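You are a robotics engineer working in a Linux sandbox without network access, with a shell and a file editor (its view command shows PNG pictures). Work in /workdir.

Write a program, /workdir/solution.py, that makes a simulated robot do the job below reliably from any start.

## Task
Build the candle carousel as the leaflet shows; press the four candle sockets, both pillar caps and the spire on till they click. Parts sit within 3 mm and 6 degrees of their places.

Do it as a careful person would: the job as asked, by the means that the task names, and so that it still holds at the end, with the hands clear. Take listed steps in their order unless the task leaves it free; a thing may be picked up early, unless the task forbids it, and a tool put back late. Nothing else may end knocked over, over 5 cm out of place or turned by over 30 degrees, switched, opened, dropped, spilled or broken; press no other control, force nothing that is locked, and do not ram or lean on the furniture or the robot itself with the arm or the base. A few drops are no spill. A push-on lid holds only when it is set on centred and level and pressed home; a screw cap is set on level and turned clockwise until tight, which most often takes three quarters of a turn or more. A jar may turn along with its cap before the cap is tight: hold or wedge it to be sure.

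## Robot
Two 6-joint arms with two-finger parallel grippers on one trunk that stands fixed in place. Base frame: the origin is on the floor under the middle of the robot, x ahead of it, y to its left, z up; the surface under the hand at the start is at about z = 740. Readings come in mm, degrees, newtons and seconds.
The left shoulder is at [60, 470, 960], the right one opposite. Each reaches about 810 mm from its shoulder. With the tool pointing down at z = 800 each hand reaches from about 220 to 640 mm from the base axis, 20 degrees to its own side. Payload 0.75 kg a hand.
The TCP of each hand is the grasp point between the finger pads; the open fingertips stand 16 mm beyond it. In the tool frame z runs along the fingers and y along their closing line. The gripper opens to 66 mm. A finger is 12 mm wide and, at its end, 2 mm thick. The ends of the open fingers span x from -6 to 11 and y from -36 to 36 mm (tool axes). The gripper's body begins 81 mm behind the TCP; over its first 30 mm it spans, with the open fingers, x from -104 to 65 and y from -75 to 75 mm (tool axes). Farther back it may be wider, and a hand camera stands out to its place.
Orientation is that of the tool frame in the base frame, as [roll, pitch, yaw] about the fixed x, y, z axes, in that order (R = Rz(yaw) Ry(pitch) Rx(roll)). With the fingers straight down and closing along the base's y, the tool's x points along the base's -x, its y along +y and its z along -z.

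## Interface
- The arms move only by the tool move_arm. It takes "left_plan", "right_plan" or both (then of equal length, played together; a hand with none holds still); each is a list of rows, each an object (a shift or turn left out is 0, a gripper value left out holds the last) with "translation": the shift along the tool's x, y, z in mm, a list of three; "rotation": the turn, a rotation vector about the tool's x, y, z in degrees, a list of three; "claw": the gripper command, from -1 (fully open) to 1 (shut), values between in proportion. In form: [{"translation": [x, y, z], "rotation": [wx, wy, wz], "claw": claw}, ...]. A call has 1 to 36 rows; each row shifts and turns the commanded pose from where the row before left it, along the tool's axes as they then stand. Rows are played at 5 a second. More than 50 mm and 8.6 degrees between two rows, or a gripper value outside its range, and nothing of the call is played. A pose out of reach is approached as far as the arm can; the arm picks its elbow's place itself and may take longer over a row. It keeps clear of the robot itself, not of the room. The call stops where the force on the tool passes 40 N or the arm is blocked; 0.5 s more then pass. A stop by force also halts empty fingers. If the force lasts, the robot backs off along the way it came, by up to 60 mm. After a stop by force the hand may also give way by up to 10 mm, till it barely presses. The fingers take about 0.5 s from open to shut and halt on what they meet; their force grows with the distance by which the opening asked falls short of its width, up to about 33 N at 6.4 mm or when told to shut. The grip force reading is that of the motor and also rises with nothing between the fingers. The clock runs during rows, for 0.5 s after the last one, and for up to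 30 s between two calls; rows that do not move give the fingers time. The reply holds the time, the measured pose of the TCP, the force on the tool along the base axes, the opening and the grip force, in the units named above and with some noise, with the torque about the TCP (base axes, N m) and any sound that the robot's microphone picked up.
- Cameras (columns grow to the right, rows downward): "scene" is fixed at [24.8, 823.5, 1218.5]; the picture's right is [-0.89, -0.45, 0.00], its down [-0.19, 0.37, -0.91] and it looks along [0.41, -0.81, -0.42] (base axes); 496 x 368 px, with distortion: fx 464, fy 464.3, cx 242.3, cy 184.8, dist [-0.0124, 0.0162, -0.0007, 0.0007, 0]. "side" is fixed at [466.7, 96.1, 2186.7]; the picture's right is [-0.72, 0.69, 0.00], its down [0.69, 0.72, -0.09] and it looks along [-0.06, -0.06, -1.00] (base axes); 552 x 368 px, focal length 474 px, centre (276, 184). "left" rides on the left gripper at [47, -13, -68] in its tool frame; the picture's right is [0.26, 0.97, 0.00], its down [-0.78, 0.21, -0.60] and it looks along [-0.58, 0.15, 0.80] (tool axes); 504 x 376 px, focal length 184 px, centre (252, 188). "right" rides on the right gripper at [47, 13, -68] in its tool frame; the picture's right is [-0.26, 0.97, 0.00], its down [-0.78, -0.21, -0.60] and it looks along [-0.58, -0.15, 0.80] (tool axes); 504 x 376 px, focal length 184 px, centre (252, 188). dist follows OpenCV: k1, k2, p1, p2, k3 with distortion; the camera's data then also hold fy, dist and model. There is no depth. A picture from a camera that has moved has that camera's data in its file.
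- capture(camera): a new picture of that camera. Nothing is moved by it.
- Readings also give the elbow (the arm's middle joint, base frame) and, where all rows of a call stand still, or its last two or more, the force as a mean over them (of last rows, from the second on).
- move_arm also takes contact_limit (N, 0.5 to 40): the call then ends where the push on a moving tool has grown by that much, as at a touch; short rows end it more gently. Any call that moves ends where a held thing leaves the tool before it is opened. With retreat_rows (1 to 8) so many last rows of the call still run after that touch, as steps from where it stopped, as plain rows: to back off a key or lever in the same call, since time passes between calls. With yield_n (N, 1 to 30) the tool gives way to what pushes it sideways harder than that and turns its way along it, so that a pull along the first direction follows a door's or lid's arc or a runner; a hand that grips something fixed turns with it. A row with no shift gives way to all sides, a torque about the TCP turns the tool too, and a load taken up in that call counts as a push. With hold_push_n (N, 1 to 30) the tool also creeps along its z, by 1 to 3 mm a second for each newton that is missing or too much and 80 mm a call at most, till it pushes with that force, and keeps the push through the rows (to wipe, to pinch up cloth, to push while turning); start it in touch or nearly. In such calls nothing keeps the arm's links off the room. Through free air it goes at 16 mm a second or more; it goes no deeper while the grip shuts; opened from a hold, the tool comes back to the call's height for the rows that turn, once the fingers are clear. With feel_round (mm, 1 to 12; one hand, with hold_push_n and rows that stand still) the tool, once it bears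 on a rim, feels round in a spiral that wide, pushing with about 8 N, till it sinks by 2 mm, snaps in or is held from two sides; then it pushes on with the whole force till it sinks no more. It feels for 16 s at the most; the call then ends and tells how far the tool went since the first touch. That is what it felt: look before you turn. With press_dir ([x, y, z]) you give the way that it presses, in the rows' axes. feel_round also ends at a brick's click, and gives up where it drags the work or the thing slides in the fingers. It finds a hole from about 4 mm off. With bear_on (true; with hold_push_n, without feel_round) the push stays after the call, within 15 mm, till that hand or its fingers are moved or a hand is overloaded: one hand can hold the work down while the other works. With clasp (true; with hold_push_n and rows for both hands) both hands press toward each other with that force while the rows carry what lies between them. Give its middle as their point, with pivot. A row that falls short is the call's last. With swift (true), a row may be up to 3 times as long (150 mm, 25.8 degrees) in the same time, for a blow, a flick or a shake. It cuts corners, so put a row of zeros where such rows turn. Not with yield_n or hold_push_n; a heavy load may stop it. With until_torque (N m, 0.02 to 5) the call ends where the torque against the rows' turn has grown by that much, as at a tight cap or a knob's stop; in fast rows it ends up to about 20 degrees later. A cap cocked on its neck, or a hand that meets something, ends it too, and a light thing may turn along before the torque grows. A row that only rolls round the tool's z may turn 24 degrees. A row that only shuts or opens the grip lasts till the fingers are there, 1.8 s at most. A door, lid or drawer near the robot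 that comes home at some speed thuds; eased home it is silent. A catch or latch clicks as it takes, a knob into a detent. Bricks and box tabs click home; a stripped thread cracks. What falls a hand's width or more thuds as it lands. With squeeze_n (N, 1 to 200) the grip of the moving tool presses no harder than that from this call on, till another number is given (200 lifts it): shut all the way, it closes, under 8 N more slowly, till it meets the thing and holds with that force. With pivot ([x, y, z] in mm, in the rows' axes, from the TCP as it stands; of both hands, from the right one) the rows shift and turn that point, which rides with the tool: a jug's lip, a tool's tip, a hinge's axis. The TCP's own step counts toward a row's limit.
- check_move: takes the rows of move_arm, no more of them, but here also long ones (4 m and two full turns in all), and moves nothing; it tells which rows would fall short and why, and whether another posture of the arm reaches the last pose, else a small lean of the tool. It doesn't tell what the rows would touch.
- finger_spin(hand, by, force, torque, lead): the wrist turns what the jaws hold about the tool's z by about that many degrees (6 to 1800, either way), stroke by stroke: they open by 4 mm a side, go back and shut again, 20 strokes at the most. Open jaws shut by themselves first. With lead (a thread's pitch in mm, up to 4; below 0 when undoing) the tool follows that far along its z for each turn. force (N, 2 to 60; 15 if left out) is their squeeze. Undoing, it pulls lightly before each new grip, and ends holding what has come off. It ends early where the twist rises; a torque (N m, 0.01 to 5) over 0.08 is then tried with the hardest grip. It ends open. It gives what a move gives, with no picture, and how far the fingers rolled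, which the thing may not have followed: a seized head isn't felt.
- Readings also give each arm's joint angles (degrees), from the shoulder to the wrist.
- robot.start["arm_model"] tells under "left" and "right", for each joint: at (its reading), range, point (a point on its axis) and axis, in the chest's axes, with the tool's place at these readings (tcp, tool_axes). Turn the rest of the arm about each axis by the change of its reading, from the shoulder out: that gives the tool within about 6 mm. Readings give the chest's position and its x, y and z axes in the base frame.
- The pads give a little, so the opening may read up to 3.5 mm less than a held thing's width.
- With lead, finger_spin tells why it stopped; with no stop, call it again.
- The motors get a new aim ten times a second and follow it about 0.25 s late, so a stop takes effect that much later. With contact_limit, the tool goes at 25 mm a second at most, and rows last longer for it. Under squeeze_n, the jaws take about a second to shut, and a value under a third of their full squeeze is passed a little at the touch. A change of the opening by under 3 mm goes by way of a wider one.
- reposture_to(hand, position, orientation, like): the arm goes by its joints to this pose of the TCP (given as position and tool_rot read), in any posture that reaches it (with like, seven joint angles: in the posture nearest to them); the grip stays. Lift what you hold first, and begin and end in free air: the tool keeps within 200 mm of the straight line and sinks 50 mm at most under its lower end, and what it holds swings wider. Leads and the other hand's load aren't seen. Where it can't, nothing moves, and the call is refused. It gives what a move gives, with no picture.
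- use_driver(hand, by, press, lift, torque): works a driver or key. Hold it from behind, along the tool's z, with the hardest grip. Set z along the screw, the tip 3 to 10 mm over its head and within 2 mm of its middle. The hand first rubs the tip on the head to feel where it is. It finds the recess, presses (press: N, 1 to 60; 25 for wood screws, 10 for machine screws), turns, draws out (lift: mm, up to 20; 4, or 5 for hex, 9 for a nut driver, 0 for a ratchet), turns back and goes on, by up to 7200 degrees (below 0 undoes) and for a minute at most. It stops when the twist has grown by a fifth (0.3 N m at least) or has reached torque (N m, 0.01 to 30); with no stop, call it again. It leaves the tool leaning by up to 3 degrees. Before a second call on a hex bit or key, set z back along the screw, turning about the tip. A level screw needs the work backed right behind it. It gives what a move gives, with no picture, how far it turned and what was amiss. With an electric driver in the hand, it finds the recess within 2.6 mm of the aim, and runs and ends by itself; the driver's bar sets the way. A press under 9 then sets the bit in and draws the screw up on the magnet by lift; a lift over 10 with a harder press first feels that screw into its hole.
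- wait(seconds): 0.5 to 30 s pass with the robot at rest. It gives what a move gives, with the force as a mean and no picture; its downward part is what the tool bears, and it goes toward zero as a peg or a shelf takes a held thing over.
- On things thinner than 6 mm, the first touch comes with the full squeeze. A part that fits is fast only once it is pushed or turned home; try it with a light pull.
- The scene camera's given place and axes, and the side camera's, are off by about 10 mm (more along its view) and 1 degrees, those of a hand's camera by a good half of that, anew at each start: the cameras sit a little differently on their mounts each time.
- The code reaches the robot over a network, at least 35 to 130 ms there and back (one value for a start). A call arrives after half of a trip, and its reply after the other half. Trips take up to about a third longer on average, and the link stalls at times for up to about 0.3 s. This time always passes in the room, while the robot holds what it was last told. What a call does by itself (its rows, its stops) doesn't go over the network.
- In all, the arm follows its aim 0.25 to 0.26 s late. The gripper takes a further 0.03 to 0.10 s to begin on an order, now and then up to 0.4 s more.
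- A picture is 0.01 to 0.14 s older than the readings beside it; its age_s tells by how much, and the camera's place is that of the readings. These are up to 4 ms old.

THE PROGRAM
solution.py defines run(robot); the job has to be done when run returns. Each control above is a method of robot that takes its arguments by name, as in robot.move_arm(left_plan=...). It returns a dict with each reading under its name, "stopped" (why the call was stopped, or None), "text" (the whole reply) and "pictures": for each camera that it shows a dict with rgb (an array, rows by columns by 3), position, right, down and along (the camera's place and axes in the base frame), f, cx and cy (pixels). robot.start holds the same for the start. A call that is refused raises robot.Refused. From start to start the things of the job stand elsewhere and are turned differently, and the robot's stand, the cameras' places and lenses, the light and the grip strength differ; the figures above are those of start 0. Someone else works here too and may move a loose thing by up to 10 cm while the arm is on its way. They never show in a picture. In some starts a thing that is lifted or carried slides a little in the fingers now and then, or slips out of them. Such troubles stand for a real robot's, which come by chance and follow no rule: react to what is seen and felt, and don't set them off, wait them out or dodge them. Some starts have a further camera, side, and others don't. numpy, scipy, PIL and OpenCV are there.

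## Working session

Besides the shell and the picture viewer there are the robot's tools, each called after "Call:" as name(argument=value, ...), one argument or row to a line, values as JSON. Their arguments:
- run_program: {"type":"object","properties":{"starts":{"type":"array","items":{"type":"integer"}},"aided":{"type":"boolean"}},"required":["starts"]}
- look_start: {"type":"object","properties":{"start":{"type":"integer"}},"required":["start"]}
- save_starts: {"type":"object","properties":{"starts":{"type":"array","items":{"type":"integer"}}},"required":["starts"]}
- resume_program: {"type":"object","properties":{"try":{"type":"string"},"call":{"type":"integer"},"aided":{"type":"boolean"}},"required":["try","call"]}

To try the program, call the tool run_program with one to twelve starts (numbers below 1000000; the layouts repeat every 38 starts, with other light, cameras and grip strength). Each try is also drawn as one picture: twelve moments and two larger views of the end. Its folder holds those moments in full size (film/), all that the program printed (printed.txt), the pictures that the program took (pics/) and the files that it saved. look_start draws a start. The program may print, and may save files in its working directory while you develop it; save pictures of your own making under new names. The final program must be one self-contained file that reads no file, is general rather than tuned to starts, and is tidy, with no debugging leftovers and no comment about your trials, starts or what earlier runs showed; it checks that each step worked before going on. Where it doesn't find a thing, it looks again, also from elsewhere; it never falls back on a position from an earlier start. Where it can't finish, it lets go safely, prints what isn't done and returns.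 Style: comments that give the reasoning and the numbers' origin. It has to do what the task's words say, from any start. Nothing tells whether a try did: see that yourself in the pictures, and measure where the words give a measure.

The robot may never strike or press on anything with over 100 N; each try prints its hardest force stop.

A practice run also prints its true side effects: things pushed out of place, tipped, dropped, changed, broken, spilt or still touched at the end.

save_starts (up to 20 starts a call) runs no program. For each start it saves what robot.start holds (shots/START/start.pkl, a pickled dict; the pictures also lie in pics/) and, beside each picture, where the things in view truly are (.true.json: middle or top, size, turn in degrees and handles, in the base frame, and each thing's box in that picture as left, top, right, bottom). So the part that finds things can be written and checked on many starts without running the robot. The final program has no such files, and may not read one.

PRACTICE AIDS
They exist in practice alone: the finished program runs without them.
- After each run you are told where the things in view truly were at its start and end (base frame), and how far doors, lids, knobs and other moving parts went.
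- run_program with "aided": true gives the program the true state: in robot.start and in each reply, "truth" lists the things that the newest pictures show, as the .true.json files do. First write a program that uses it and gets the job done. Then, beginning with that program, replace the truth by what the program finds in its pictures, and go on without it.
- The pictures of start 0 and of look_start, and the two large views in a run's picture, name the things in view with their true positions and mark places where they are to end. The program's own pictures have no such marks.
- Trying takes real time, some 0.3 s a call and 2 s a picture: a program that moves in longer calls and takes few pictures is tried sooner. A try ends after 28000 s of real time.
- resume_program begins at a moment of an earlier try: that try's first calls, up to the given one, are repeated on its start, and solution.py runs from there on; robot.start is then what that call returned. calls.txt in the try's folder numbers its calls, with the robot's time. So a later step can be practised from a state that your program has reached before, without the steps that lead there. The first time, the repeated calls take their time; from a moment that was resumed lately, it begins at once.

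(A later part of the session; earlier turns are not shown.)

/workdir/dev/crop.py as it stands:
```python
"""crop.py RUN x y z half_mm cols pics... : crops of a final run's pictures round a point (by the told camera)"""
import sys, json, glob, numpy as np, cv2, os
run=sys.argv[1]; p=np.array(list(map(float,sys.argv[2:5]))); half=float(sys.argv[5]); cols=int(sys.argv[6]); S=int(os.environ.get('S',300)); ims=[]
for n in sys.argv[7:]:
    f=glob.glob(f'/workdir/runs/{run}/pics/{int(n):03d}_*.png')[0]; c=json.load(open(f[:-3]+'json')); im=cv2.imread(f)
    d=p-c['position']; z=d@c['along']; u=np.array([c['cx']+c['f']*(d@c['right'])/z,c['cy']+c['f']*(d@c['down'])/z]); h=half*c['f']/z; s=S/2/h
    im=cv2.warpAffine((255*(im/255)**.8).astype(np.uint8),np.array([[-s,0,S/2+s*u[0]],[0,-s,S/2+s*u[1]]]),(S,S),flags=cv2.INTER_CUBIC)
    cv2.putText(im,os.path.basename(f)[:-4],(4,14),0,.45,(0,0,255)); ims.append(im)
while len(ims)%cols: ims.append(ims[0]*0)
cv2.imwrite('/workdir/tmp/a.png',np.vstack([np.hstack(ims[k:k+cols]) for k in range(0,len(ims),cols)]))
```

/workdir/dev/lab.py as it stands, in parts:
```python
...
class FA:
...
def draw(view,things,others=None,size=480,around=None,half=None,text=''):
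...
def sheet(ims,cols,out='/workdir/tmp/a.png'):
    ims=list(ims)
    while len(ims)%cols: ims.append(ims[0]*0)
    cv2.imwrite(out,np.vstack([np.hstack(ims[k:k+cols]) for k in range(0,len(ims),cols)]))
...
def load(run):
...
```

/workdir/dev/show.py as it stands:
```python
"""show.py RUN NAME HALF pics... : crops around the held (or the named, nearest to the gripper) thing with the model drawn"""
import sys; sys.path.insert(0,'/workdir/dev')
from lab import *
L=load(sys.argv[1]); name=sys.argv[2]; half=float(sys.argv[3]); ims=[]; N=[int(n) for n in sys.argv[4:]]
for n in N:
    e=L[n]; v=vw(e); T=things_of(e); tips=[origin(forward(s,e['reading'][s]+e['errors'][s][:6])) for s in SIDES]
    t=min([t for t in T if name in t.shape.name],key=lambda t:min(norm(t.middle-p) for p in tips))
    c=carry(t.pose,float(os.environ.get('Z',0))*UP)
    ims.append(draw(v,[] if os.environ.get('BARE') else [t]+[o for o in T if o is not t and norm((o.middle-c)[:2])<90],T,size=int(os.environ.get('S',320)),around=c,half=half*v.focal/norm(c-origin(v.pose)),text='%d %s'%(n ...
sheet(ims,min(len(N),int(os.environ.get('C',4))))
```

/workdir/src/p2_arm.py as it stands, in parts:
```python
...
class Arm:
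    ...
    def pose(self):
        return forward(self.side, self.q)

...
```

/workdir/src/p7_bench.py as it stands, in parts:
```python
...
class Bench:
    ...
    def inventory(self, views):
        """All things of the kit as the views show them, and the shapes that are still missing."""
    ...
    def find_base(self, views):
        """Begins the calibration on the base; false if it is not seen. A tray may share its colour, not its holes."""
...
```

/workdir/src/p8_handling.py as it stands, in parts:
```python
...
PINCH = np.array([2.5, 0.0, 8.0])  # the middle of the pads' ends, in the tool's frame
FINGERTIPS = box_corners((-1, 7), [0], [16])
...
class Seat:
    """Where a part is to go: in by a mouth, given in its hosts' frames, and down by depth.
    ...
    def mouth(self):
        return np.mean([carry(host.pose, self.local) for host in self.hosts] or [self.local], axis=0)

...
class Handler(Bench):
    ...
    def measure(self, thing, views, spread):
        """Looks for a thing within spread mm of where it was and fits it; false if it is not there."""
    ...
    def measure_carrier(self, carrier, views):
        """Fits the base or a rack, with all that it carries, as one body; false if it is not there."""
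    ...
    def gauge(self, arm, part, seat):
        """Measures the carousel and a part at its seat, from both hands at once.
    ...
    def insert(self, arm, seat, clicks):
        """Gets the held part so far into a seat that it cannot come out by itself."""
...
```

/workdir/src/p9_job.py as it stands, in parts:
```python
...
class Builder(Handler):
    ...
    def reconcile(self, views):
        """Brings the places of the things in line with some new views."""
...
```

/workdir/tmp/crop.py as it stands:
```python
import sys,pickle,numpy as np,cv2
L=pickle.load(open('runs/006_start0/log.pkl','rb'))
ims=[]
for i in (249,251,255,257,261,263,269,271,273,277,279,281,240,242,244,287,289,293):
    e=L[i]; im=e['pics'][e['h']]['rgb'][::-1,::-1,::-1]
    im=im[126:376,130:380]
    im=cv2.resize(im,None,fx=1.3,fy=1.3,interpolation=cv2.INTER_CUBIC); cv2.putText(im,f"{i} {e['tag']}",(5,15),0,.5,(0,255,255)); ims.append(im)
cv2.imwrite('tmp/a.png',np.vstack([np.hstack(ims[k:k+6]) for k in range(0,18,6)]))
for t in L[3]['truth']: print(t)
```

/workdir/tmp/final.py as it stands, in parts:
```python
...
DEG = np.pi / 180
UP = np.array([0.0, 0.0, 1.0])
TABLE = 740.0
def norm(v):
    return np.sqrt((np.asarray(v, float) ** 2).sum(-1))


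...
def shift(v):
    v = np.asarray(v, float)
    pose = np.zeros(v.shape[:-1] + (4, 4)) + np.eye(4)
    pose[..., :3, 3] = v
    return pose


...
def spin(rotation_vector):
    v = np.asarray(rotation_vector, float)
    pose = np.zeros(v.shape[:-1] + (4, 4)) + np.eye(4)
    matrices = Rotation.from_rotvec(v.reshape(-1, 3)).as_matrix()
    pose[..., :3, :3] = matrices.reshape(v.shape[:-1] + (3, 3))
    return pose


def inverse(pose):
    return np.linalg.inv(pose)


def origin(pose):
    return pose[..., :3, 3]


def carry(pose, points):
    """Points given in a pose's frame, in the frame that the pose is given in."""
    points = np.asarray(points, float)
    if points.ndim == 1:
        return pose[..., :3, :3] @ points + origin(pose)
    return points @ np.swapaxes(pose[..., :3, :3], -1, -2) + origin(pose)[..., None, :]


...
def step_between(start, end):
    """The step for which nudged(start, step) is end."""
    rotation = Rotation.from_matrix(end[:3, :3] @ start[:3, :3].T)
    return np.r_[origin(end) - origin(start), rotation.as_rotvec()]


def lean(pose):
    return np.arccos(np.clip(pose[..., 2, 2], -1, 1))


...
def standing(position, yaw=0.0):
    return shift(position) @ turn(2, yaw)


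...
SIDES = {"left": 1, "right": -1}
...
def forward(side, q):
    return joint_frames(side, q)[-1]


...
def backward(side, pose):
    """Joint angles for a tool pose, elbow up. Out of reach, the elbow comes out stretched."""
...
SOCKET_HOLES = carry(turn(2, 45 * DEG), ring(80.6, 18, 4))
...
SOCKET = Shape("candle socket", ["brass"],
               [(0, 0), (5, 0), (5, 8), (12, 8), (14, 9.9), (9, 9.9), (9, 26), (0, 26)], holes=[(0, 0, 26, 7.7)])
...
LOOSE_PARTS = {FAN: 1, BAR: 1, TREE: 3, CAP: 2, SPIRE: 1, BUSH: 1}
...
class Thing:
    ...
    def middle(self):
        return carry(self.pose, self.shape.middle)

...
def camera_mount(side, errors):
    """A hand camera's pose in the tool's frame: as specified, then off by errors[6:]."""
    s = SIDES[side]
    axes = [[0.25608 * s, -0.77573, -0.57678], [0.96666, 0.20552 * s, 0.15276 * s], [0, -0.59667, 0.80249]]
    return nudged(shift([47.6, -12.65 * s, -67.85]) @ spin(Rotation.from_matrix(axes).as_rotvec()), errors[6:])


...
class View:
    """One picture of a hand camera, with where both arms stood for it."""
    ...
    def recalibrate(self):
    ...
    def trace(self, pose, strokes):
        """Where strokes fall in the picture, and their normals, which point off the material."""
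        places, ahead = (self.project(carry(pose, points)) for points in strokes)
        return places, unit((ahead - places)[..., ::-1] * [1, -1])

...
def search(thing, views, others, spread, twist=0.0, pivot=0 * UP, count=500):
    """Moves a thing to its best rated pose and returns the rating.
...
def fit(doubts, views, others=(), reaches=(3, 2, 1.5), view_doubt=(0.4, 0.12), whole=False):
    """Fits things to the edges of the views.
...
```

```bash
cd /workdir && python - <<'EOF'
import glob,re,collections,numpy as np
D=collections.defaultdict(list)
for f in glob.glob('runs/0[12][0489]_*/trace.txt'):
    if int(f[5:8])<18: continue
    name=None; shut=None
    for l in open(f):
        m=re.match(r'(MOVE|ASIDE) (.*?) (left|right)',l)
        if m: name=m.group(2)
        m=re.match(r'\s+shut ([\d.]+) moved \[(.*)\]',l)
        if m: shut=[float(m.group(1))]+list(map(float,m.group(2).split()))+[last[2]]
        m=re.match(r'\s+inch .* miss \[(.*)\]',l)
        if m: last=list(map(float,m.group(1).split()))
        m=re.match(r'\s+gauge .* lean [\d.]+ \[(.*)\]',l)
        if m and shut: D[name].append(shut+list(map(float,m.group(1).split()))); shut=None
np.set_printoptions(precision=1,suppress=True,linewidth=200)
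print('opening, moved xyz, miss z before shut, grip change xyz rot')
for k,v in D.items():
    v=np.array(v); print(k,len(v)); 
    for p in (0,5,50,95,100): print('  ',p,np.percentile(v,p,axis=0))
EOF
```

```text
opening, moved xyz, miss z before shut, grip change xyz rot
candle socket 160
   0 [16.5 -2.1 -1.7 -1.7 -2.4 -1.5 -0.8 -1.4 -3.  -4.7 -3.1]
   5 [16.6 -1.  -1.1 -1.2 -1.2 -0.7 -0.5 -0.9 -1.6 -3.  -2.4]
   50 [16.8  0.1 -0.  -0.2 -0.1  0.1 -0.1 -0.1 -0.1  0.1 -0.1]
   95 [17.   1.1  1.   0.7  0.8  1.   0.4  0.5  0.9  0.7  1.5]
   100 [17.3  2.2  1.7  2.2  1.   4.2  0.7  9.1  2.5  1.2  2.9]
bush 40
   0 [18.4 -1.2 -1.5 -2.3 -1.2 -1.8 -0.9 -1.4 -1.6 -1.6 -2.9]
   5 [18.4 -0.7 -0.9 -1.9 -1.2 -0.8 -0.7 -0.9 -1.1 -1.4 -2.1]
   50 [18.7  0.1  0.   0.  -0.1  0.1  0.  -0.3 -0.1 -0.5 -0.5]
   95 [19.   1.5  1.2  1.4  0.9  0.7  0.4  0.4  0.6  0.4  1.3]
   100 [19.1  1.7  2.   1.5  1.2  1.2  0.5  2.6  0.9  0.5  1.8]
turntable 40
   0 [ 6.8 -2.  -1.3 -3.1 -1.5 -1.5 -1.1 -1.2 -2.4 -1.4 -2.1]
   5 [ 7.  -1.4 -1.  -2.8 -1.3 -1.2 -0.8 -0.9 -0.7 -1.2 -1.5]
   50 [ 7.4 -0.2  0.  -0.7 -0.3 -0.1 -0.1 -0.6  0.1 -0.4  0.1]
   95 [7.6 1.6 0.7 1.2 0.9 1.1 0.4 0.1 0.5 0.4 1.4]
   100 [ 7.8  2.6  1.3  1.6  0.9  4.8  0.5 10.8  0.8 19.3  1.9]
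tree 121
   0 [19.2 -1.6 -1.6 -2.1 -2.2 -2.5 -0.9 -0.9 -2.4 -8.6 -4.5]
   5 [19.3 -1.1 -1.1 -1.3 -0.6 -1.  -0.7  0.2 -2.  -1.1 -2.5]
   50 [19.5  0.3 -0.1 -0.2  0.1  0.   0.   0.8 -0.3 -0.2 -0.6]
   95 [19.7  1.6  1.1  1.4  1.3  0.4  0.5  1.6  1.9  0.6  2.2]
   100 [19.8  2.8  1.7  2.6  3.   2.6  0.9  3.3  5.2  0.7  3.1]
pillar 80
   0 [14.3 -2.4 -1.8 -3.5 -4.7 -1.4 -1.1 -2.1 -2.6 -1.  -4.1]
   5 [14.4 -1.  -1.  -1.8 -1.3 -0.7 -0.6 -1.5 -1.5 -0.5 -2.2]
   50 [14.6  0.2  0.2 -0.1 -0.3  0.8 -0.   0.5  0.   0.8  0.1]
   95 [14.8  1.8  1.4  1.6  1.2  2.3  0.5  2.5  1.   3.   2.4]
   100 [14.8  2.9  3.1  2.3  1.8  3.3  0.8  8.4  2.2 10.7  3. ]
candle 180
   0 [ 11.2  -1.6  -2.1  -3.3  -1.4  -2.   -6.1  -4.3  -7.7 -38.5  -3.5]
   5 [11.4 -1.3 -1.  -1.7 -1.  -1.1 -0.7 -1.4 -1.7 -2.4 -2.6]
   50 [11.6  0.1 -0.  -0.3 -0.1  0.   0.  -0.3 -0.1 -0.6 -0.1]
   95 [11.8  1.2  1.1  0.9  0.9  0.9  0.5  1.2  1.7  1.3  2.6]
   100 [11.9  1.9  1.8  2.8  1.8  4.3  2.8  5.1  6.7  3.7  4. ]
cross bar 39
   0 [20.7 -3.9 -4.7 -1.1 -2.4 -2.2 -1.4 -1.3 -3.9 -0.6 -1.3]
   5 [20.7 -2.5 -2.8 -0.9 -1.1 -1.2 -0.7 -1.  -3.1 -0.4 -0.5]
   50 [20.9 -0.2 -0.2 -0.1 -0.1 -0.2 -0.1  0.1 -1.6 -0.1  0.4]
   95 [21.1  1.   1.5  1.4  0.7  0.6  0.5  2.   0.8  3.5  1.7]
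   100 [21.1  1.5  4.8  2.3  0.8  1.1  0.8  2.6  2.2  8.6  2.6]
pillar cap 78
   0 [18.2 -1.7 -1.4 -1.9 -1.2 -1.6 -0.9 -2.1 -2.4 -6.8 -4.2]
   5 [18.3 -1.4 -1.1 -1.4 -1.1 -1.  -0.8 -1.4 -1.7 -3.7 -2.4]
   50 [18.8  0.1  0.1 -0.2  0.   0.2  0.  -0.7  0.5 -0.7  0.6]
   95 [19.1  1.2  1.   0.9  0.8  1.1  0.5  0.5  2.   2.4  2.7]
   100 [19.2  2.1  1.4  1.8  1.3  1.3  1.1  1.3  4.6  2.8  2.9]
fan 39
   0 [22.3 -2.2 -2.3 -2.5 -1.4 -1.1 -0.7 -1.  -2.6 -1.6 -3.3]
   5 [22.3 -0.9 -1.4 -1.3 -1.1 -0.8 -0.4 -0.4 -1.4 -0.2 -1.2]
   50 [22.6  0.2  0.   0.3 -0.2  0.  -0.2  0.3  0.   0.   0.2]
   95 [22.9  1.7  0.6  1.4  1.1  1.4  0.3  4.2  1.3  0.4  2.1]
   100 [23.   2.   1.   2.1  2.   2.5  0.5  7.2  2.4  0.5  5.6]
spire 39
   0 [12.6 -3.  -1.8 -3.1 -0.8 -2.1 -1.1 -4.  -1.9 -6.  -2.5]
   5 [12.7 -1.3 -1.4 -2.6 -0.7 -0.8 -0.7 -2.2 -0.9 -3.8 -1.9]
   50 [12.9  0.   0.3 -0.5  0.2  0.2  0.  -1.2  0.9 -0.6  1.2]
   95 [13.   1.6  0.8  0.8  1.3  1.4  0.5  0.4  1.7  2.8  2.4]
   100 [13.3  3.2  1.2  1.3  2.   1.6  0.5  3.9  2.   3.   2.8]
```

```bash
cd /workdir && cat >> dev/lab.py <<'EOF'
def final_views(run,arms=None):
    """views of a run without log: readings are worked out from the told camera poses"""
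    import json
    arms=arms or {s:FA(s) for s in SIDES}; V={}
    for f in sorted(glob.glob(f'/workdir/runs/{run}/pics/*.png'),key=lambda p:int(os.path.basename(p).split('_')[0])):
        n,s=os.path.basename(f)[:-4].split('_')
        if int(n)==0: continue
        c=json.load(open(f[:-3]+'json')); P=shift(c['position'])@spin(Rotation.from_matrix(np.array([c['right'],c['down'],c['along']]).T).as_rotvec())
        V[int(n)]=functools.partial(_fv,arms,s,backward(s,P@inverse(camera_mount(s,np.zeros(12)))),c,f)
    return arms,V
def _fv(arms,s,q,c,f,w=66):
    arms[s].reading=q; arms[s].opening=w
    return View(arms[s],dict(c,rgb=cv2.imread(f)[...,::-1]),[arms[s]])
def offline_builder(run,upto):
    arms,V=final_views(run); b=Builder.__new__(Builder); b.arms=list(arms.values()); b.things=[]; b.missing=[]; b.floor=TABLE; b.random=np.random.default_rng(0)
    views=[V[n]() for n in V if n<=upto]
    assert b.find_base(views)
    for v in views: v.recalibrate()
    b.things,missing=b.inventory(views); print('missing',missing)
    return b,V
EOF
cat > tmp/f1.py <<'EOF'
import sys; sys.path.insert(0,'/workdir/dev')
import lab; from lab import *
T=lab.TRACE; lab.TRACE=lambda *a:0
b,V=offline_builder('023_start247',113)
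for a in b.arms: print(a.side,a.errors[:6]/DEG,a.errors[6:9],a.errors[9:]/DEG)
lab.TRACE=T
b.base.pose=standing([360,-18,740],-175*DEG)
s=min([t for t in b.things if t.shape is SOCKET],key=lambda t:t.middle[1]); print(origin(s.pose))
v1,v2=V[146](),V[150](34)
b.measure_carrier(s.support,[v1]); b.measure(s,[v1],2); print(origin(s.pose)); b.measure(s,[v2],9); print(origin(s.pose)); b.measure(s,[v2,v1],6); print(origin(s.pose))
arms={a.side:a for a in b.arms}
_,W=final_views('025_start247',arms); v3=W[156](34); print('pinch',carry(arms['right'].pose,PINCH)-origin(s.pose),carry(arms['right'].pose,FINGERTIPS)-origin(s.pose)); print(arms['right'].pose)
b.measure(s,[v3],5);b.measure(s,[v3],5); print(origin(s.pose))
b.things.remove(s); b.missing.append(s)
views=[V[n]() for n in V if 166<=n<=182]
pickle.dump(([a.errors for a in b.arms],[(t.shape.name,t.pose) for t in b.things],b.depth),open('/workdir/tmp/f247.pkl','wb'))
b.reconcile(views); print(b.missing)
EOF
sed -i 's/        if int(n)==0: continue/        if int(n)==0 or s not in SIDES: continue/' dev/lab.py; python tmp/f1.py 2>&1 | cut -c1-150
```

```text
missing []
left [ 1.47 -0.1   0.25 -4.31 -0.02  0.84] [-1.27  1.23  0.44] [ 0.69 -0.13  0.06]
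right [ 1.89  0.44  0.12 -5.95 -0.79  1.19] [-2.05  1.42  4.82] [-0.42 -0.23  0.07]
[301.28 123.68 748.97]
   carrier [-1.54  0.42  3.35  0.56  0.27  0.24] 0.85
   measure candle socket 0.54 [0.   0.06 0.03] 0.89
[300.14 123.98 752.63]
   measure candle socket 0.62 [ 0.01 -0.01 -0.28] 0.94
[300.15 123.98 752.35]
   measure candle socket 0.60 [0.   0.01 0.  ] 0.93
[300.15 123.99 752.35]
pinch [ 0.28 -1.05 20.33] [[ 0.69  5.16 14.21]
 [ 0.07 -2.24 11.23]]
[[ -0.08  -1.     0.02 300.48]
 [ -0.92   0.08   0.37 122.28]
 [ -0.37   0.01  -0.93 781.03]
 [  0.     0.     0.     1.  ]]
   measure candle socket 0.58 [ 0.1  -0.22  0.05] 0.95
   measure candle socket 0.59 [-0.   -0.01  0.01] 0.95
[300.25 123.76 752.4 ]
   measure base 0.81 [-0.4  -2.67  0.99] 0.98
   measure candle rack 0.55 [ 0.11  0.12 -0.99] 0.85
   measure pillar rack 0.41 [-1.1   1.11  0.82] 0.93
   measure candle 0.37 [ 0.53  0.28 -0.87] 0.85
   measure candle socket 0.33 [ 0.56  0.28 -0.07] 0.75
   measure candle 0.49 [-0.12  1.02 -2.19] 0.85
   measure candle socket 0.37 [-0.75  0.38 -0.05] 0.72
   measure candle 0.50 [-0.05  1.22  0.43] 0.90
   measure candle socket 0.46 [-0.42  1.06  0.22] 0.76
   measure candle 0.49 [-0.06  0.28  0.68] 0.86
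   measure pillar 0.38 [ 0.2   0.43 -1.35] 0.90
   measure pillar 0.30 [-0.1  -0.71 -0.75] 0.87
   measure turntable 0.23 [ 0.92 -2.25 -0.05] 0.90
   measure fan 0.48 [-1.94  1.61  1.99] 0.92
   measure tree 0.41 [-0.74 -2.22 -0.05] 0.86
   measure pillar cap 0.50 [-0.16  0.85 -1.16] 0.88
   measure spire 0.41 [-0.94 -0.19 -0.06] 0.93
   measure candle socket 0.03 [ 0.27 -1.12  1.61] 0.13
    candidate candle socket [284.58  70.11 738.68] 0.5961522 0.18 4 0.00
    candidate candle socket [278.84 319.99 740.34] 0.36999837 0.01 2 0.10
    candidate candle socket [290.41 365.59 739.99] 0.29303798 0.00 3 0.00
    candidate candle socket [279.23  77.79 743.51] 0.6303648 0.17 4 0.00
    candidate candle socket [281.61 319.76 742.77] 0.38301274 0.15 3 0.47
    candidate candle socket [283.24 355.05 743.81] 0.28493172 0.01 3 0.00
    candidate candle socket [271.66  62.91 756.08] 0.5944652 0.14 4 0.00
    candidate candle socket [285.61 324.1  756.75] 0.36035776 0.08 2 0.46
    candidate candle socket [279.87 356.64 755.8 ] 0.2531097 0.04 3 0.00
    candidate candle socket [288.18 228.33 756.81] 0.32632026 0.24 4 0.18
    candidate candle socket [293.54 174.57 756.32] 0.3227985 0.27 4 0.21
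    candidate candle socket [282.26 283.5  756.95] 0.30833644 0.19 3 0.17
    candidate candle socket [285.85 218.21 760.85] 0.4522741 0.14 4 0.10
    candidate candle socket [291.33 162.96 761.43] 0.4314379 0.16 4 0.12
    candidate candle socket [276.72 273.78 761.73] 0.42315683 0.10 3 0.09
    candidate candle socket [294.35 161.51 774.21] 0.4683971 0.14 4 0.13
    candidate candle socket [285.89 221.25 773.03] 0.46482602 0.20 4 0.29
    candidate candle socket [279.91 275.02 773.96] 0.41744033 0.20 3 0.19
[<lab.Thing object at 0x7f011b3b0050>]
```

```bash
cd /workdir && for s in 230 233; do ls runs/023_start$s/pics/*.png | xargs -n1 basename | sort -n | sed 's/_left.png/L/;s/_right.png/R/' | tail -n +35 | tr '\n' ' '; echo; done; grep -n -A45 "MOVE turntable" runs/024_start247/trace.txt | grep -v "inch\|carrier\|viewpoint" | cut -c1-190 | head -50
```

```text
173R 176R 181R 191R 192L 229L 233L 246L 247R 251L 252R 286L 290L 300L 301R 336L 340L 350L 351R 380R 384R 397R 398L 403R 404L 418R 419L 423R 427R 438R 439L 444R 445L 459R 460L 465R 469R 478R 479L 493R 494L 498R 502R 512R 513L 525R 526L 533R 538R 550R 554R 566R 567L 578R 579L 584R 588R 599R 600L 616R 617L 621R 625R 635R 636L 651R 652L 658R 662R 674R 675L 691R 692L 695L 699L 710L 711R 716L 717R 733L 734R 738L 742L 753L 754R 774L 775R 781L 785L 795L 796R 798L 799R 819L 820R 823R 827R 840R 841L 843R 844L 863R 864L 882R 883L 888R 892R 904R 905L 907R 908L 910R 911L 913R 914L 916R 917L 919R 920L 931R 932L 934R 935L 944R 945L 967R 971R 980R 981L 1000L 1004L 1017L 1018R 1020L 1021R 1043L 1044R 1047R 1051R 1063R 1064L 1066R 1067L 
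176L 180L 184L 197L 198R 201L 202R 204L 205R 207L 208R 210L 211R 213L 214R 231L 232R 234L 235R 237L 238R 241L 242R 244L 245R 247L 248R 281L 285L 297L 298R 304L 305R 335L 339L 350L 351R 383L 387L 397L 398R 429R 433R 446R 447L 466R 467L 472R 476R 485R 486L 503R 504L 509L 513L 525L 526R 536L 537R 540R 544R 558R 559L 573R 574L 578R 582R 592R 593L 604R 605L 609R 613R 627R 628L 630R 631L 645R 646L 650R 651L 656R 657L 676R 677L 681R 685R 694R 695L 697R 698L 717R 718L 721L 725L 737L 738R 764R 768R 781R 782L 799R 800L 803L 807L 821L 822R 841L 842R 847L 851L 861L 862R 878L 879R 883L 887L 898L 899R 916L 917R 920R 924R 936R 937L 939R 940L 960R 961L 963R 964L 982R 983L 987R 991R 1004R 1005L 1026R 1030R 1039R 1040L 1042R 1043L 1045R 1046L 1065L 1069L 1082L 1083R 1102L 1103R 1106R 1110R 1124R 1125L 1127R 1128L 
378:MOVE turntable right cost 1.04 tilt 22 [565.0 -338.6 745.4] [362.5 -23.2 769.0] final
380-  travel right [516.2 -308.8 911.7] gap 26.32 miss [-0.3 -0.9 0.2 -0.1 0.3 -0.1]
381-  #51 right
383-   measure turntable 0.72 [-0.1 0.1 0.2] 0.91
384-  travel right [565.2 -340.2 898.4] gap 7.37 miss [0.9 -1.4 1.3 0.2 0.0 -0.7]
385-  #52 right
386-   measure turntable 0.74 [0.4 0.2 1.0] 0.96
387-   measure turntable 0.72 [0.1 0.0 -0.0] 0.93
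389-  shut 7.00 moved [-1.4 -1.0 -0.9]
390-  travel right [361.4 -25.2 910.5] gap 16.78 miss [-2.9 -6.4 -12.8 -1.9 1.0 -0.1]
392-  travel left [427.9 79.2 828.8] gap 31.64 miss [0.3 -1.2 0.4 -0.2 0.1 -0.1]
393-  #53 right
394-  #54 left
396-   trials [36.2 25.8 26.1 29.5 35.3 42.8 45.9 45.5]
397-   gauge 0.46 [37.7 1.9] off [-21.3 -23.0 26.3] lean 17.57 [4.8 -0.8 10.8 -2.4 19.3 1.4]
398-TROUBLE the turntable is not seen in the fingers
399-  travel left [380.0 470.0 1000.0] gap 32.34 miss [0.4 -0.3 1.2 -0.1 0.2 0.1]
400-  travel right [362.0 -25.0 910.3] gap 16.93 miss [-2.2 -5.0 -12.7 -1.6 1.1 -0.1]
402-  travel left [390.0 111.0 837.8] gap 25.92 miss [-0.9 0.6 -0.9 -0.2 0.7 0.1]
403-  #55 right
404-  #56 left
406-   trials [37.6 29.0 23.6 27.6 41.7 50.2 47.0 44.2]
407-   gauge 0.50 [47.6 9.6] off [-8.5 -10.9 28.1] lean 10.30 [0.5 -0.9 6.2 -0.3 12.2 2.7]
408-TROUBLE the turntable has shifted in the fingers
409-  travel left [380.0 470.0 1000.0] gap 26.98 miss [2.0 -0.8 1.7 -0.1 -0.2 0.1]
410-  travel right [360.0 -29.8 915.7] gap 14.54 miss [-2.6 -2.5 -6.7 -1.0 0.4 0.2]
412-  travel left [494.8 64.8 831.6] gap 32.78 miss [-3.1 -0.3 2.3 -0.4 0.6 -0.1]
413-  #57 right
414-  #58 left
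416-   trials [36.1 26.8 32.3 47.3 34.5 59.3 39.7 33.1]
417-   gauge 0.59 [52.8 16.2] off [-1.4 -5.1 7.5] lean 3.15 [12.0 0.8 14.6 -1.1 3.9 0.9]
418-  #59 right
419-  #60 left
421-   trials [69.7 37.6 38.5 90.9 105.8 109.5 52.1 39.8]
422-   gauge 1.10 [90.6 57.5] off [1.6 1.9 8.1] lean 1.03 [4.2 0.7 6.9 2.3 -1.0 2.0]
423-  #61 right
```

```bash
cd /workdir && BARE=1 Z=60 S=300 python dev/show.py 024_start247 turntable 110 53 54 55 56 57 58 59 60; sed -n 423,470p runs/024_start247/trace.txt | grep -v "inch\|viewpoint" | cut -c1-150; grep -n carrier runs/024_start247/trace.txt | awk -F: '$1>378 && $1<423'
```

```text
  #61 right
  #62 left
   carrier [-0.0 0.0 1.9 0.3 0.1 -0.1] 0.88
   trials [104.2 30.1 42.4 87.0 97.1 99.4 42.0 40.4]
   gauge 1.04 [84.1 77.6] off [-1.1 -2.8 19.0] lean 0.61 [-0.3 -0.0 -0.2 0.0 0.2 -0.0]
  #63 right
  #64 left
   carrier [0.1 -0.2 2.0 0.2 0.1 0.0] 0.89
   gauge 1.14 [87.7 84.5] off [0.1 -0.3 16.9] lean 1.00 [-0.2 -0.0 -0.1 0.1 0.1 0.1]
  stir [2.2 4.1 0.3]
  stirred [-0.9 1.6 -1.1]
  lowered 1.31 of 11 [2.7 1.9 -1.3] False 4.81
  #65 right
  #66 left
   carrier [-0.2 -0.1 1.8 0.2 0.1 0.0] 0.84
   gauge 1.07 [80.3 84.5] off [4.2 1.4 17.6] lean 1.15 [-1.9 -0.1 -0.1 1.4 -0.6 0.0]
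  #67 right
  #68 left
   carrier [0.0 0.2 1.6 0.3 0.1 0.0] 0.86
   trials [106.0 30.2 40.0 89.1 100.2 98.1 44.2 47.5]
   gauge 1.06 [79.9 82.8] off [-0.5 -0.7 16.4] lean 1.35 [0.2 0.1 -0.0 0.1 -0.1 -0.0]
  lowered 11.08 of 11 [0.4 2.2 -11.1] False 4.12
  #69 right
  #70 left
   carrier [0.4 0.1 1.4 0.5 0.3 0.1] 0.84
382:   carrier [-0.0 -0.3 -4.1 0.5 0.4 0.3] 0.84
395:   carrier [0.9 -0.1 0.8 0.4 0.1 0.0] 0.83
405:   carrier [-0.1 0.1 0.9 0.4 0.2 0.0] 0.82
415:   carrier [-0.4 0.0 1.4 0.3 0.1 -0.2] 0.76
420:   carrier [0.0 0.0 1.9 0.3 0.1 0.0] 0.81
```

View /workdir/tmp/a.png

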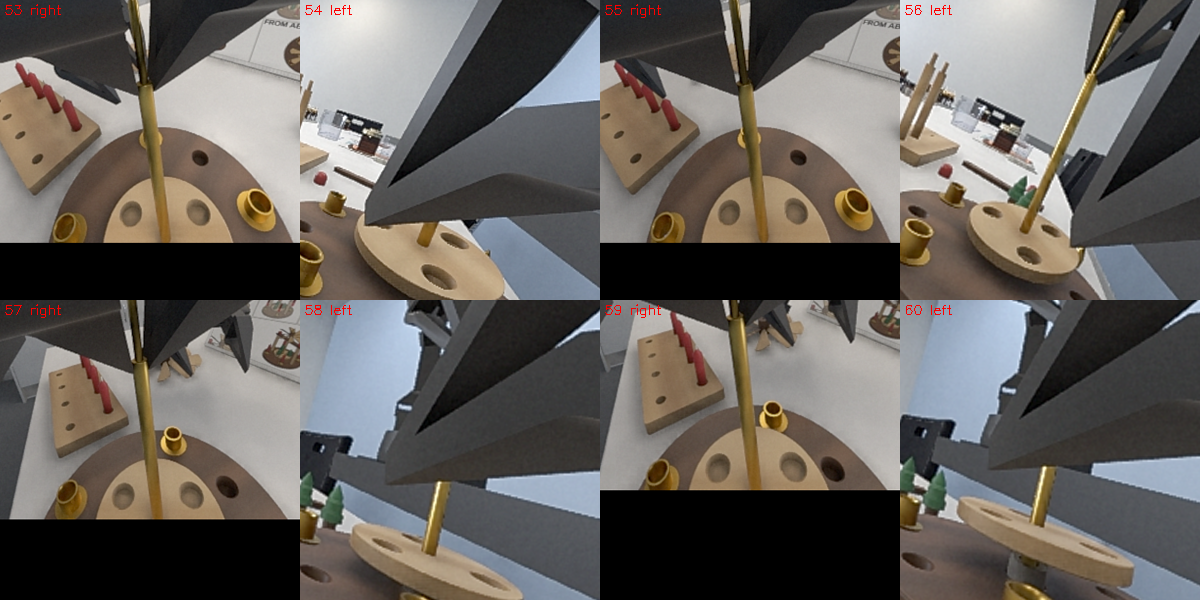

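```bash
cd /workdir && cat > tmp/f2.py <<'EOF'
import sys; sys.path.insert(0,'/workdir/dev')
from lab import *
for run,N in (('023_start233',[184,197,201,204,207,210,213,231,234,237,241,244,247]),('023_start230',[892,904,907,910,913,916,919,931,934,944])):
    arms,V=final_views(run)
    for n in N:
        q=V[n].args[2]; s=V[n].args[1]; P=forward(s,q); print(n,s,q/DEG,origin(P),P[:3,2],P[2,1])
EOF
python tmp/f2.py; S=200 python dev/crop.py 023_start233 513 -66 780 35 6 197 201 204 207 210 213 198 202 205 208 211 214 231 234 237 241 244 247 232 235 238 242 245 248
```

```text
184 left [ -56.75   27.83  112.08   40.     53.79 -134.82] [348.12 219.5  798.27] [ 0.38  0.36 -0.85] -0.06072566547585927
197 left [-50.27  59.6   51.05  -0.9   29.75  -1.19] [504.28 -66.95 800.79] [ 0.4  -0.5  -0.77] -0.028025260289609093
201 left [-50.91  61.96  44.68   2.17  35.83  -3.32] [506.05 -71.97 804.26] [ 0.4  -0.46 -0.79] 0.0008869392395208239
204 left [-49.75  62.    44.76  -4.09  36.17   0.61] [506.23 -70.14 802.72] [ 0.36 -0.49 -0.8 ] -0.06181400732636188
207 left [-50.11  64.38  38.96  -1.94  42.39  -0.69] [505.84 -70.47 801.81] [ 0.34 -0.45 -0.83] -0.039723651404236344
210 left [-50.49  60.27  49.27  -0.06  31.24  -1.96] [504.64 -69.39 802.03] [ 0.4  -0.49 -0.77] -0.022650438546249527
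213 left [-51.24  62.69  42.12   3.37  39.82  -3.85] [503.81 -70.81 805.38] [ 0.39 -0.43 -0.81] 0.017925057584190954
231 left [-50.58  62.87  43.44  -0.04  37.37   2.4 ] [504.64 -71.12 798.71] [ 0.38 -0.46 -0.81] 0.02419608507481729
234 left [-49.64  60.35  49.25  -5.26  31.13   5.8 ] [505.69 -69.02 801.87] [ 0.37 -0.51 -0.77] -0.02229474295370173
237 left [-50.08  63.83  40.1   -2.66  41.07   3.88] [505.33 -71.76 803.25] [ 0.34 -0.46 -0.82] -0.006133771817670438
241 left [-49.57  60.15  49.4   -6.14  30.97   6.61] [505.42 -69.72 803.66] [ 0.37 -0.52 -0.77] -0.02740591224056769
244 left [-50.56  62.18  43.91  -0.19  37.09   2.92] [505.   -71.71 804.33] [ 0.38 -0.46 -0.8 ] 0.02728367616930089
247 left [-48.74  62.02  44.07  -8.72  37.18   8.43] [508.46 -69.01 806.31] [ 0.33 -0.51 -0.79] -0.05772368017773823
892 right [   3.91   34.43  102.16   40.05   48.13 -113.63] [ 486.24 -344.97  780.76] [ 0.01  0.48 -0.88] -0.003249942391802649
904 right [ 54.3   41.32  58.84 -10.42  50.09  19.7 ] [454.61  31.62 922.21] [ 0.4   0.32 -0.86] -0.0038527816761279644
907 right [ 55.03  37.76  67.09 -16.35  40.08  24.92] [454.67  31.09 925.36] [ 0.48  0.37 -0.79] -0.017391420651323576
910 right [ 54.09  40.38  60.64 -10.65  47.73  20.25] [456.49  30.93 924.32] [ 0.42  0.34 -0.84] 0.005335089745578757
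913 right [ 55.3   38.42  65.01 -16.56  42.96  24.56] [454.36  31.41 927.57] [ 0.48  0.35 -0.81] -0.03427212552976327
916 right [ 54.28  40.69  59.22 -10.72  49.4   20.39] [455.8   32.02 927.93] [ 0.41  0.33 -0.85] 0.002137762300794045
919 right [ 55.54  38.05  66.08 -18.5   41.69  26.43] [454.94  31.03 927.73] [ 0.5   0.35 -0.79] -0.04212405857479665
931 right [ 54.47  39.86  62.16 -12.11  46.24  21.85] [454.9   30.91 922.98] [ 0.43  0.34 -0.83] -0.00022627961283997036
934 right [ 54.58  38.63  64.87 -13.3   42.74  23.12] [454.8   31.29 924.59] [ 0.45  0.37 -0.81] 0.0049950609230445964
944 right [ 54.57  38.86  64.44 -12.92  43.23  22.79] [454.5   31.68 923.99] [ 0.45  0.36 -0.82] 0.006124502900420753
```

View /workdir/tmp/a.png

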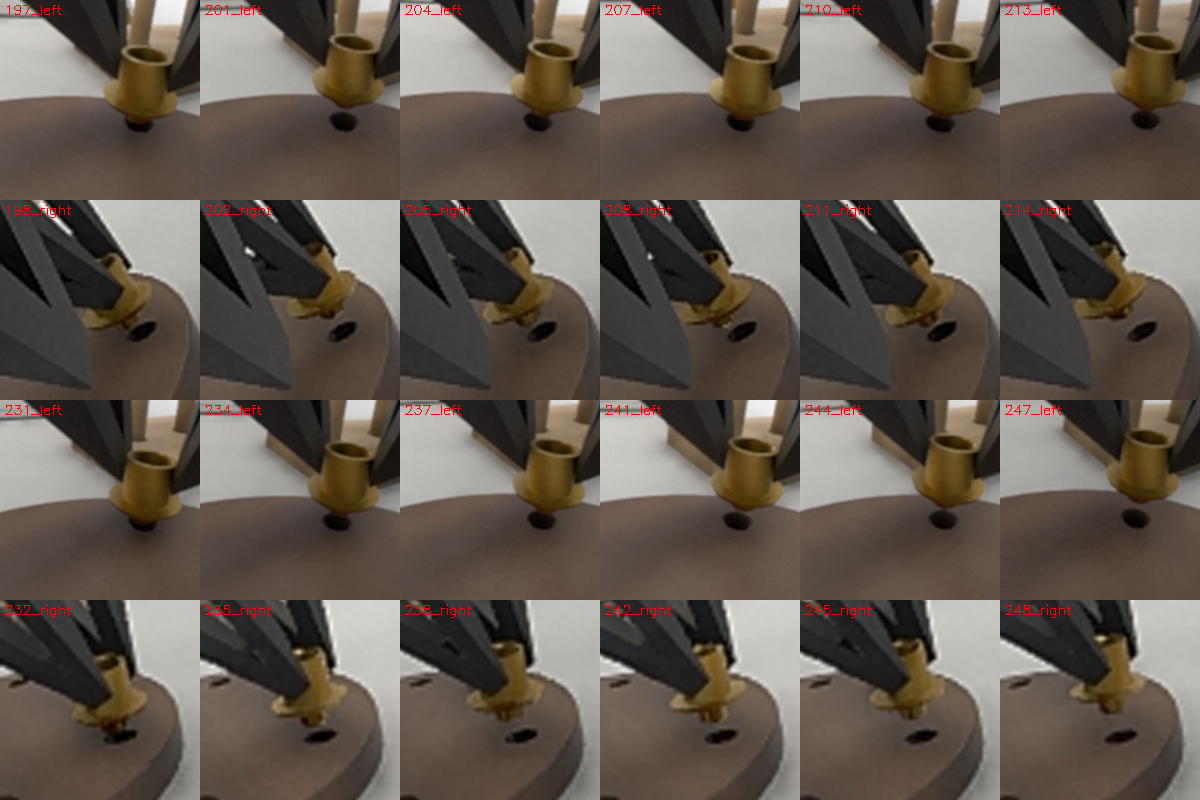

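```bash
cd /workdir && ls runs/023_start233/pics/*.png | xargs -n1 basename | sort -n | sed 's/_left.png/L/;s/_right.png/R/' | head -36 | tr '\n' ' '; cat > tmp/f3.py <<'EOF'
import sys; sys.path.insert(0,'/workdir/dev')
import lab; from lab import *
T=lab.TRACE; lab.TRACE=lambda *a:0
b,V=offline_builder('023_start233',118)
for a in b.arms: print(a.side,a.errors[:6]/DEG,a.errors[6:9],a.errors[9:]/DEG)
b.base.pose=standing([453,-11,740],-88*DEG)
b.things=[t for t in b.things if t.shape not in LOOSE_PARTS]
L=b.arms[0]
s=min([t for t in b.things if t.shape is SOCKET],key=lambda t:t.middle[1])
v2=V[184](34); b.measure(s,[v2],9); P=L.pose; P=shift(carry(s.pose,22.5*UP)-carry(P,PINCH))@P
L.grip=g0=inverse(P)@s.pose; L.held=s; s.support=None
seat=min([Seat([b.base],h,8) for h in SOCKET_HOLES],key=lambda x:norm(x.mouth[:2]-[513,-66]))
ims=[]
for n in [197,201,204,207,210,213,231,234,237,241,244,247]:
    vs=[V[n](17),V[n+1]()]
    for v in vs: v.hands=[(a,a.reading.copy(),round(a.opening)) for a in b.arms]; v.recalibrate()
    it=iter(vs); b.picture=lambda arm:next(it)
    s.pose=L.pose@L.grip
    c=b.gauge(L,s,seat); L.grip=inverse(L.pose)@s.pose
    print(n,'%.2f lean %.1f'%(c,lean(s.pose)/DEG),step_between(g0,L.grip)*[1,1,1,57,57,57],origin(s.pose)-seat.mouth)
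    if n<214: ims+=[draw(v,[s],b.things,300) for v in vs]
sheet(ims,4)
EOF
python tmp/f3.py
```

```text
000L 000R 000_scene.png 000_side.png 009L 013L 016L 020L 024L 028L 034R 038R 041R 045R 049R 053R 057R 061R 065R 072L 076L 080L 084L 088L 092L 095L 102R 105R 109R 112R 116R 121R 144L 149L 176L 180L missing [<lab.Shape object at 0x7f2a28a72120>]
left [0.84 0.1  0.01 0.15 3.67 2.  ] [ 9.39  4.72 -5.4 ] [-0.21  0.02  0.1 ]
right [ 1.45 -0.1   0.07 -1.03 -1.1  -0.07] [ 5.6   3.86 -5.4 ] [-0.02  0.66 -0.02]
197 0.75 lean 3.6 [-1.8   0.93  3.19  0.4  -2.58 -0.76] [0.67 8.3  1.72]
201 0.70 lean 3.3 [-0.03  0.46  0.5   1.32 -4.12  2.12] [4.16 3.89 5.22]
204 0.69 lean 4.0 [ 0.65  0.26 -0.2   2.65 -1.81  1.21] [-1.76  0.37  6.56]
207 0.74 lean 5.3 [ 0.94  0.45 -0.74  1.65  0.73  2.67] [-2.82  3.05  6.55]
210 0.67 lean 4.0 [-0.17  0.01  0.62  2.76 -2.76 -0.27] [-0.33 -0.12  5.38]
213 0.76 lean 1.4 [ 0.56 -0.02  0.    2.32 -1.99 -1.02] [-2.33  3.03  9.24]
231 0.74 lean 4.1 [ 1.03  0.39 -0.88 -0.4   0.68 -0.32] [-1.17  2.46  2.97]
234 0.73 lean 4.4 [ 0.48  0.07 -0.11  2.49 -2.86 -0.09] [-0.72  0.02  5.52]
237 0.76 lean 4.8 [ 0.96  0.57 -0.62 -0.23  0.95  1.12] [-2.16  1.88  7.83]
241 0.75 lean 4.6 [ 0.59  0.62 -0.25 -0.63 -3.55  0.11] [-0.85 -0.26  7.37]
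244 0.73 lean 5.6 [ 1.21  0.92 -0.62 -3.22 -0.11  0.07] [-0.34  1.9   8.41]
247 0.71 lean 1.7 [ 1.26  0.87 -0.76 -2.87  0.3   0.39] [-0.16  1.89 10.23]
```

View /workdir/tmp/a.png

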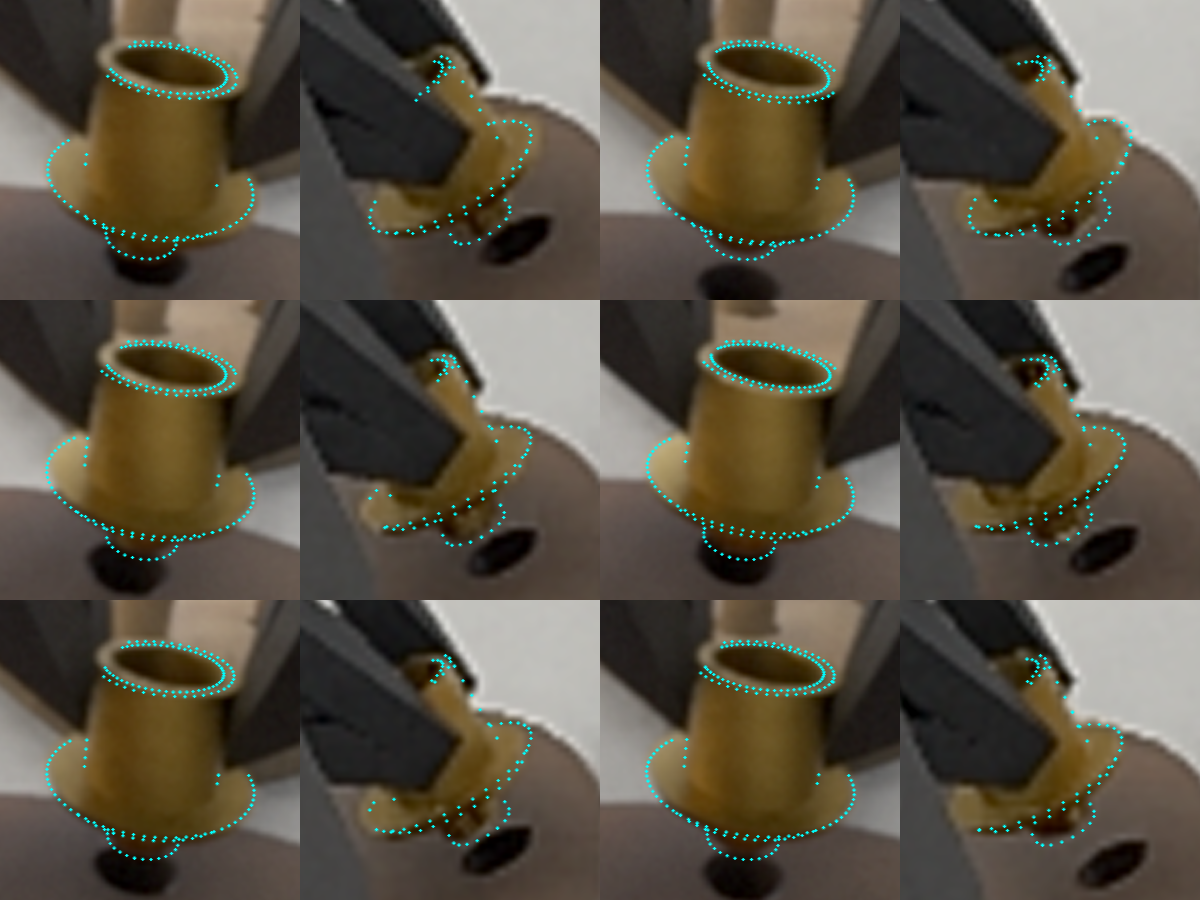

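```bash
cd /workdir && cat > tmp/f4.py <<'EOF'
import sys; sys.path.insert(0,'/workdir/dev')
import lab; from lab import *
T=lab.TRACE; lab.TRACE=lambda *a:0
b,V=offline_builder('023_start233',118)
b.base.pose=standing([453,-11,740],-88*DEG)
b.things=[t for t in b.things if t.shape not in LOOSE_PARTS]
L=b.arms[0]
s=min([t for t in b.things if t.shape is SOCKET],key=lambda t:t.middle[1])
v2=V[184](34); b.measure(s,[v2],9); P=L.pose; P=shift(carry(s.pose,22.5*UP)-carry(P,PINCH))@P
L.grip=g0=inverse(P)@s.pose; L.held=s; s.support=None
seat=min([Seat([b.base],h,8) for h in SOCKET_HOLES],key=lambda x:norm(x.mouth[:2]-[513,-66]))
ims=[]; K=[1,1,1,57,57,57]
for n in [197,201,204,207,210,213,231,234,237,241,244,247]:
    vs=[V[n](17),V[n+1]()]
    for v in vs: v.hands=[(a,a.reading.copy(),round(a.opening)) for a in b.arms]; v.recalibrate()
    p0=vs[1].pose
    b.measure_carrier(b.base,vs); p1=vs[1].pose
    if n in (197,234): ims+=[draw(v,[b.base],b.things,600) for v in vs]
    s.pose=L.pose@g0
    d=lambda p,q: carry(q@inverse(p),seat.mouth)-seat.mouth
    search(s,vs[:1],[],[4,4,4,0,0,0]); c0,_=fit({s:(s.pose,22*UP,[3,3,3,.08,.08,0])},vs[:1],b.things,(4,3,2,1.5)); a=step_between(g0,inverse(L.pose)@s.pose)*K
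    c,_=fit({s:(s.pose,22*UP,[3,3,3,.08,.08,0])},vs,b.things,(4,3,3,2,1.5),(3,.1))
    print(n,'reg',d(p0,p1),'more',d(p1,vs[1].pose),'own',c0,a,'joint',c,step_between(g0,inverse(L.pose)@s.pose)*K)
sheet(ims,2)
EOF
python tmp/f4.py
```

```text
missing [<lab.Shape object at 0x7f565b8e2030>]
197 reg [ 2.22 -7.53  0.61] more [-2.04  2.85 -1.27] own [0.75] [-1.41  0.    2.54  2.06 -2.69 -1.47] joint [0.75] [-0.93  0.15  1.97  1.56 -1.28 -1.14]
201 reg [-3.7  -0.99  1.5 ] more [-0.73  2.06  1.62] own [0.71] [ 0.07  0.54  0.37 -0.48 -4.11  0.19] joint [0.64] [ 0.01  0.52  0.4  -0.37 -4.22  0.11]
204 reg [ 0.14  0.6  -1.05] more [-0.93  0.68  0.07] own [0.85] [-1.63  0.91  2.7  -0.69 -3.71  0.63] joint [0.74] [ 0.25  0.61  0.38 -0.15  0.67  0.08]
207 reg [ 0.21  0.21 -1.12] more [-2.28  0.81 -1.01] own [0.7] [ 0.45  0.55 -0.2  -0.91 -3.79  0.62] joint [0.69] [ 1.68  0.58 -1.58 -2.21 -0.36  1.4 ]
210 reg [ 0.1   0.97 -1.2 ] more [ 1.39  0.3  -1.75] own [0.76] [-1.12  0.48  1.92  0.84 -3.92 -0.61] joint [0.8] [-0.14  0.31  0.89  0.91 -0.09 -0.7 ]
213 reg [ 0.59  0.4  -0.96] more [-1.16  0.21 -0.55] own [0.72] [ 0.29  0.61  0.28 -0.78 -3.62  0.3 ] joint [0.76] [ 1.52  0.8  -1.   -2.04 -0.63  1.31]
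231 reg [ 0.08  0.69 -0.81] more [-0.13 -1.25 -1.02] own [0.69] [ 0.57  0.9  -0.   -2.25 -0.48  1.41] joint [0.8] [ 0.87  0.51 -0.4  -0.56  1.22  0.46]
234 reg [ 0.12  0.68 -1.15] more [ 0.14 -0.53 -0.82] own [0.68] [-0.48  0.57  0.91 -0.17 -4.67  0.15] joint [0.75] [-0.08  0.34  0.65  0.53 -3.71 -0.4 ]
237 reg [ 0.06  0.12 -1.25] more [-0.01 -1.19 -0.78] own [0.7] [ 0.21  1.05  0.41 -2.45 -1.34  1.47] joint [0.77] [ 0.69  0.57 -0.19 -0.55  0.97  0.38]
241 reg [-0.02  0.41 -1.21] more [-0.35 -0.43 -1.03] own [0.72] [ 0.34  0.7   0.15 -0.71 -3.64  0.56] joint [0.77] [ 0.44  0.69  0.11 -0.7  -3.35  0.56]
244 reg [ 0.23  0.41 -1.16] more [-1.28  0.51 -0.32] own [0.74] [ 1.01  0.69 -0.51 -1.8  -1.81  1.07] joint [0.76] [ 1.76  0.73 -1.34 -2.04  0.44  1.4 ]
247 reg [-0.    0.21 -0.91] more [-0.3  -1.53  0.27] own [0.74] [-0.5   0.57  0.9  -0.34 -4.97  0.49] joint [0.74] [-0.26  0.52  0.69 -0.2  -4.53  0.36]
```

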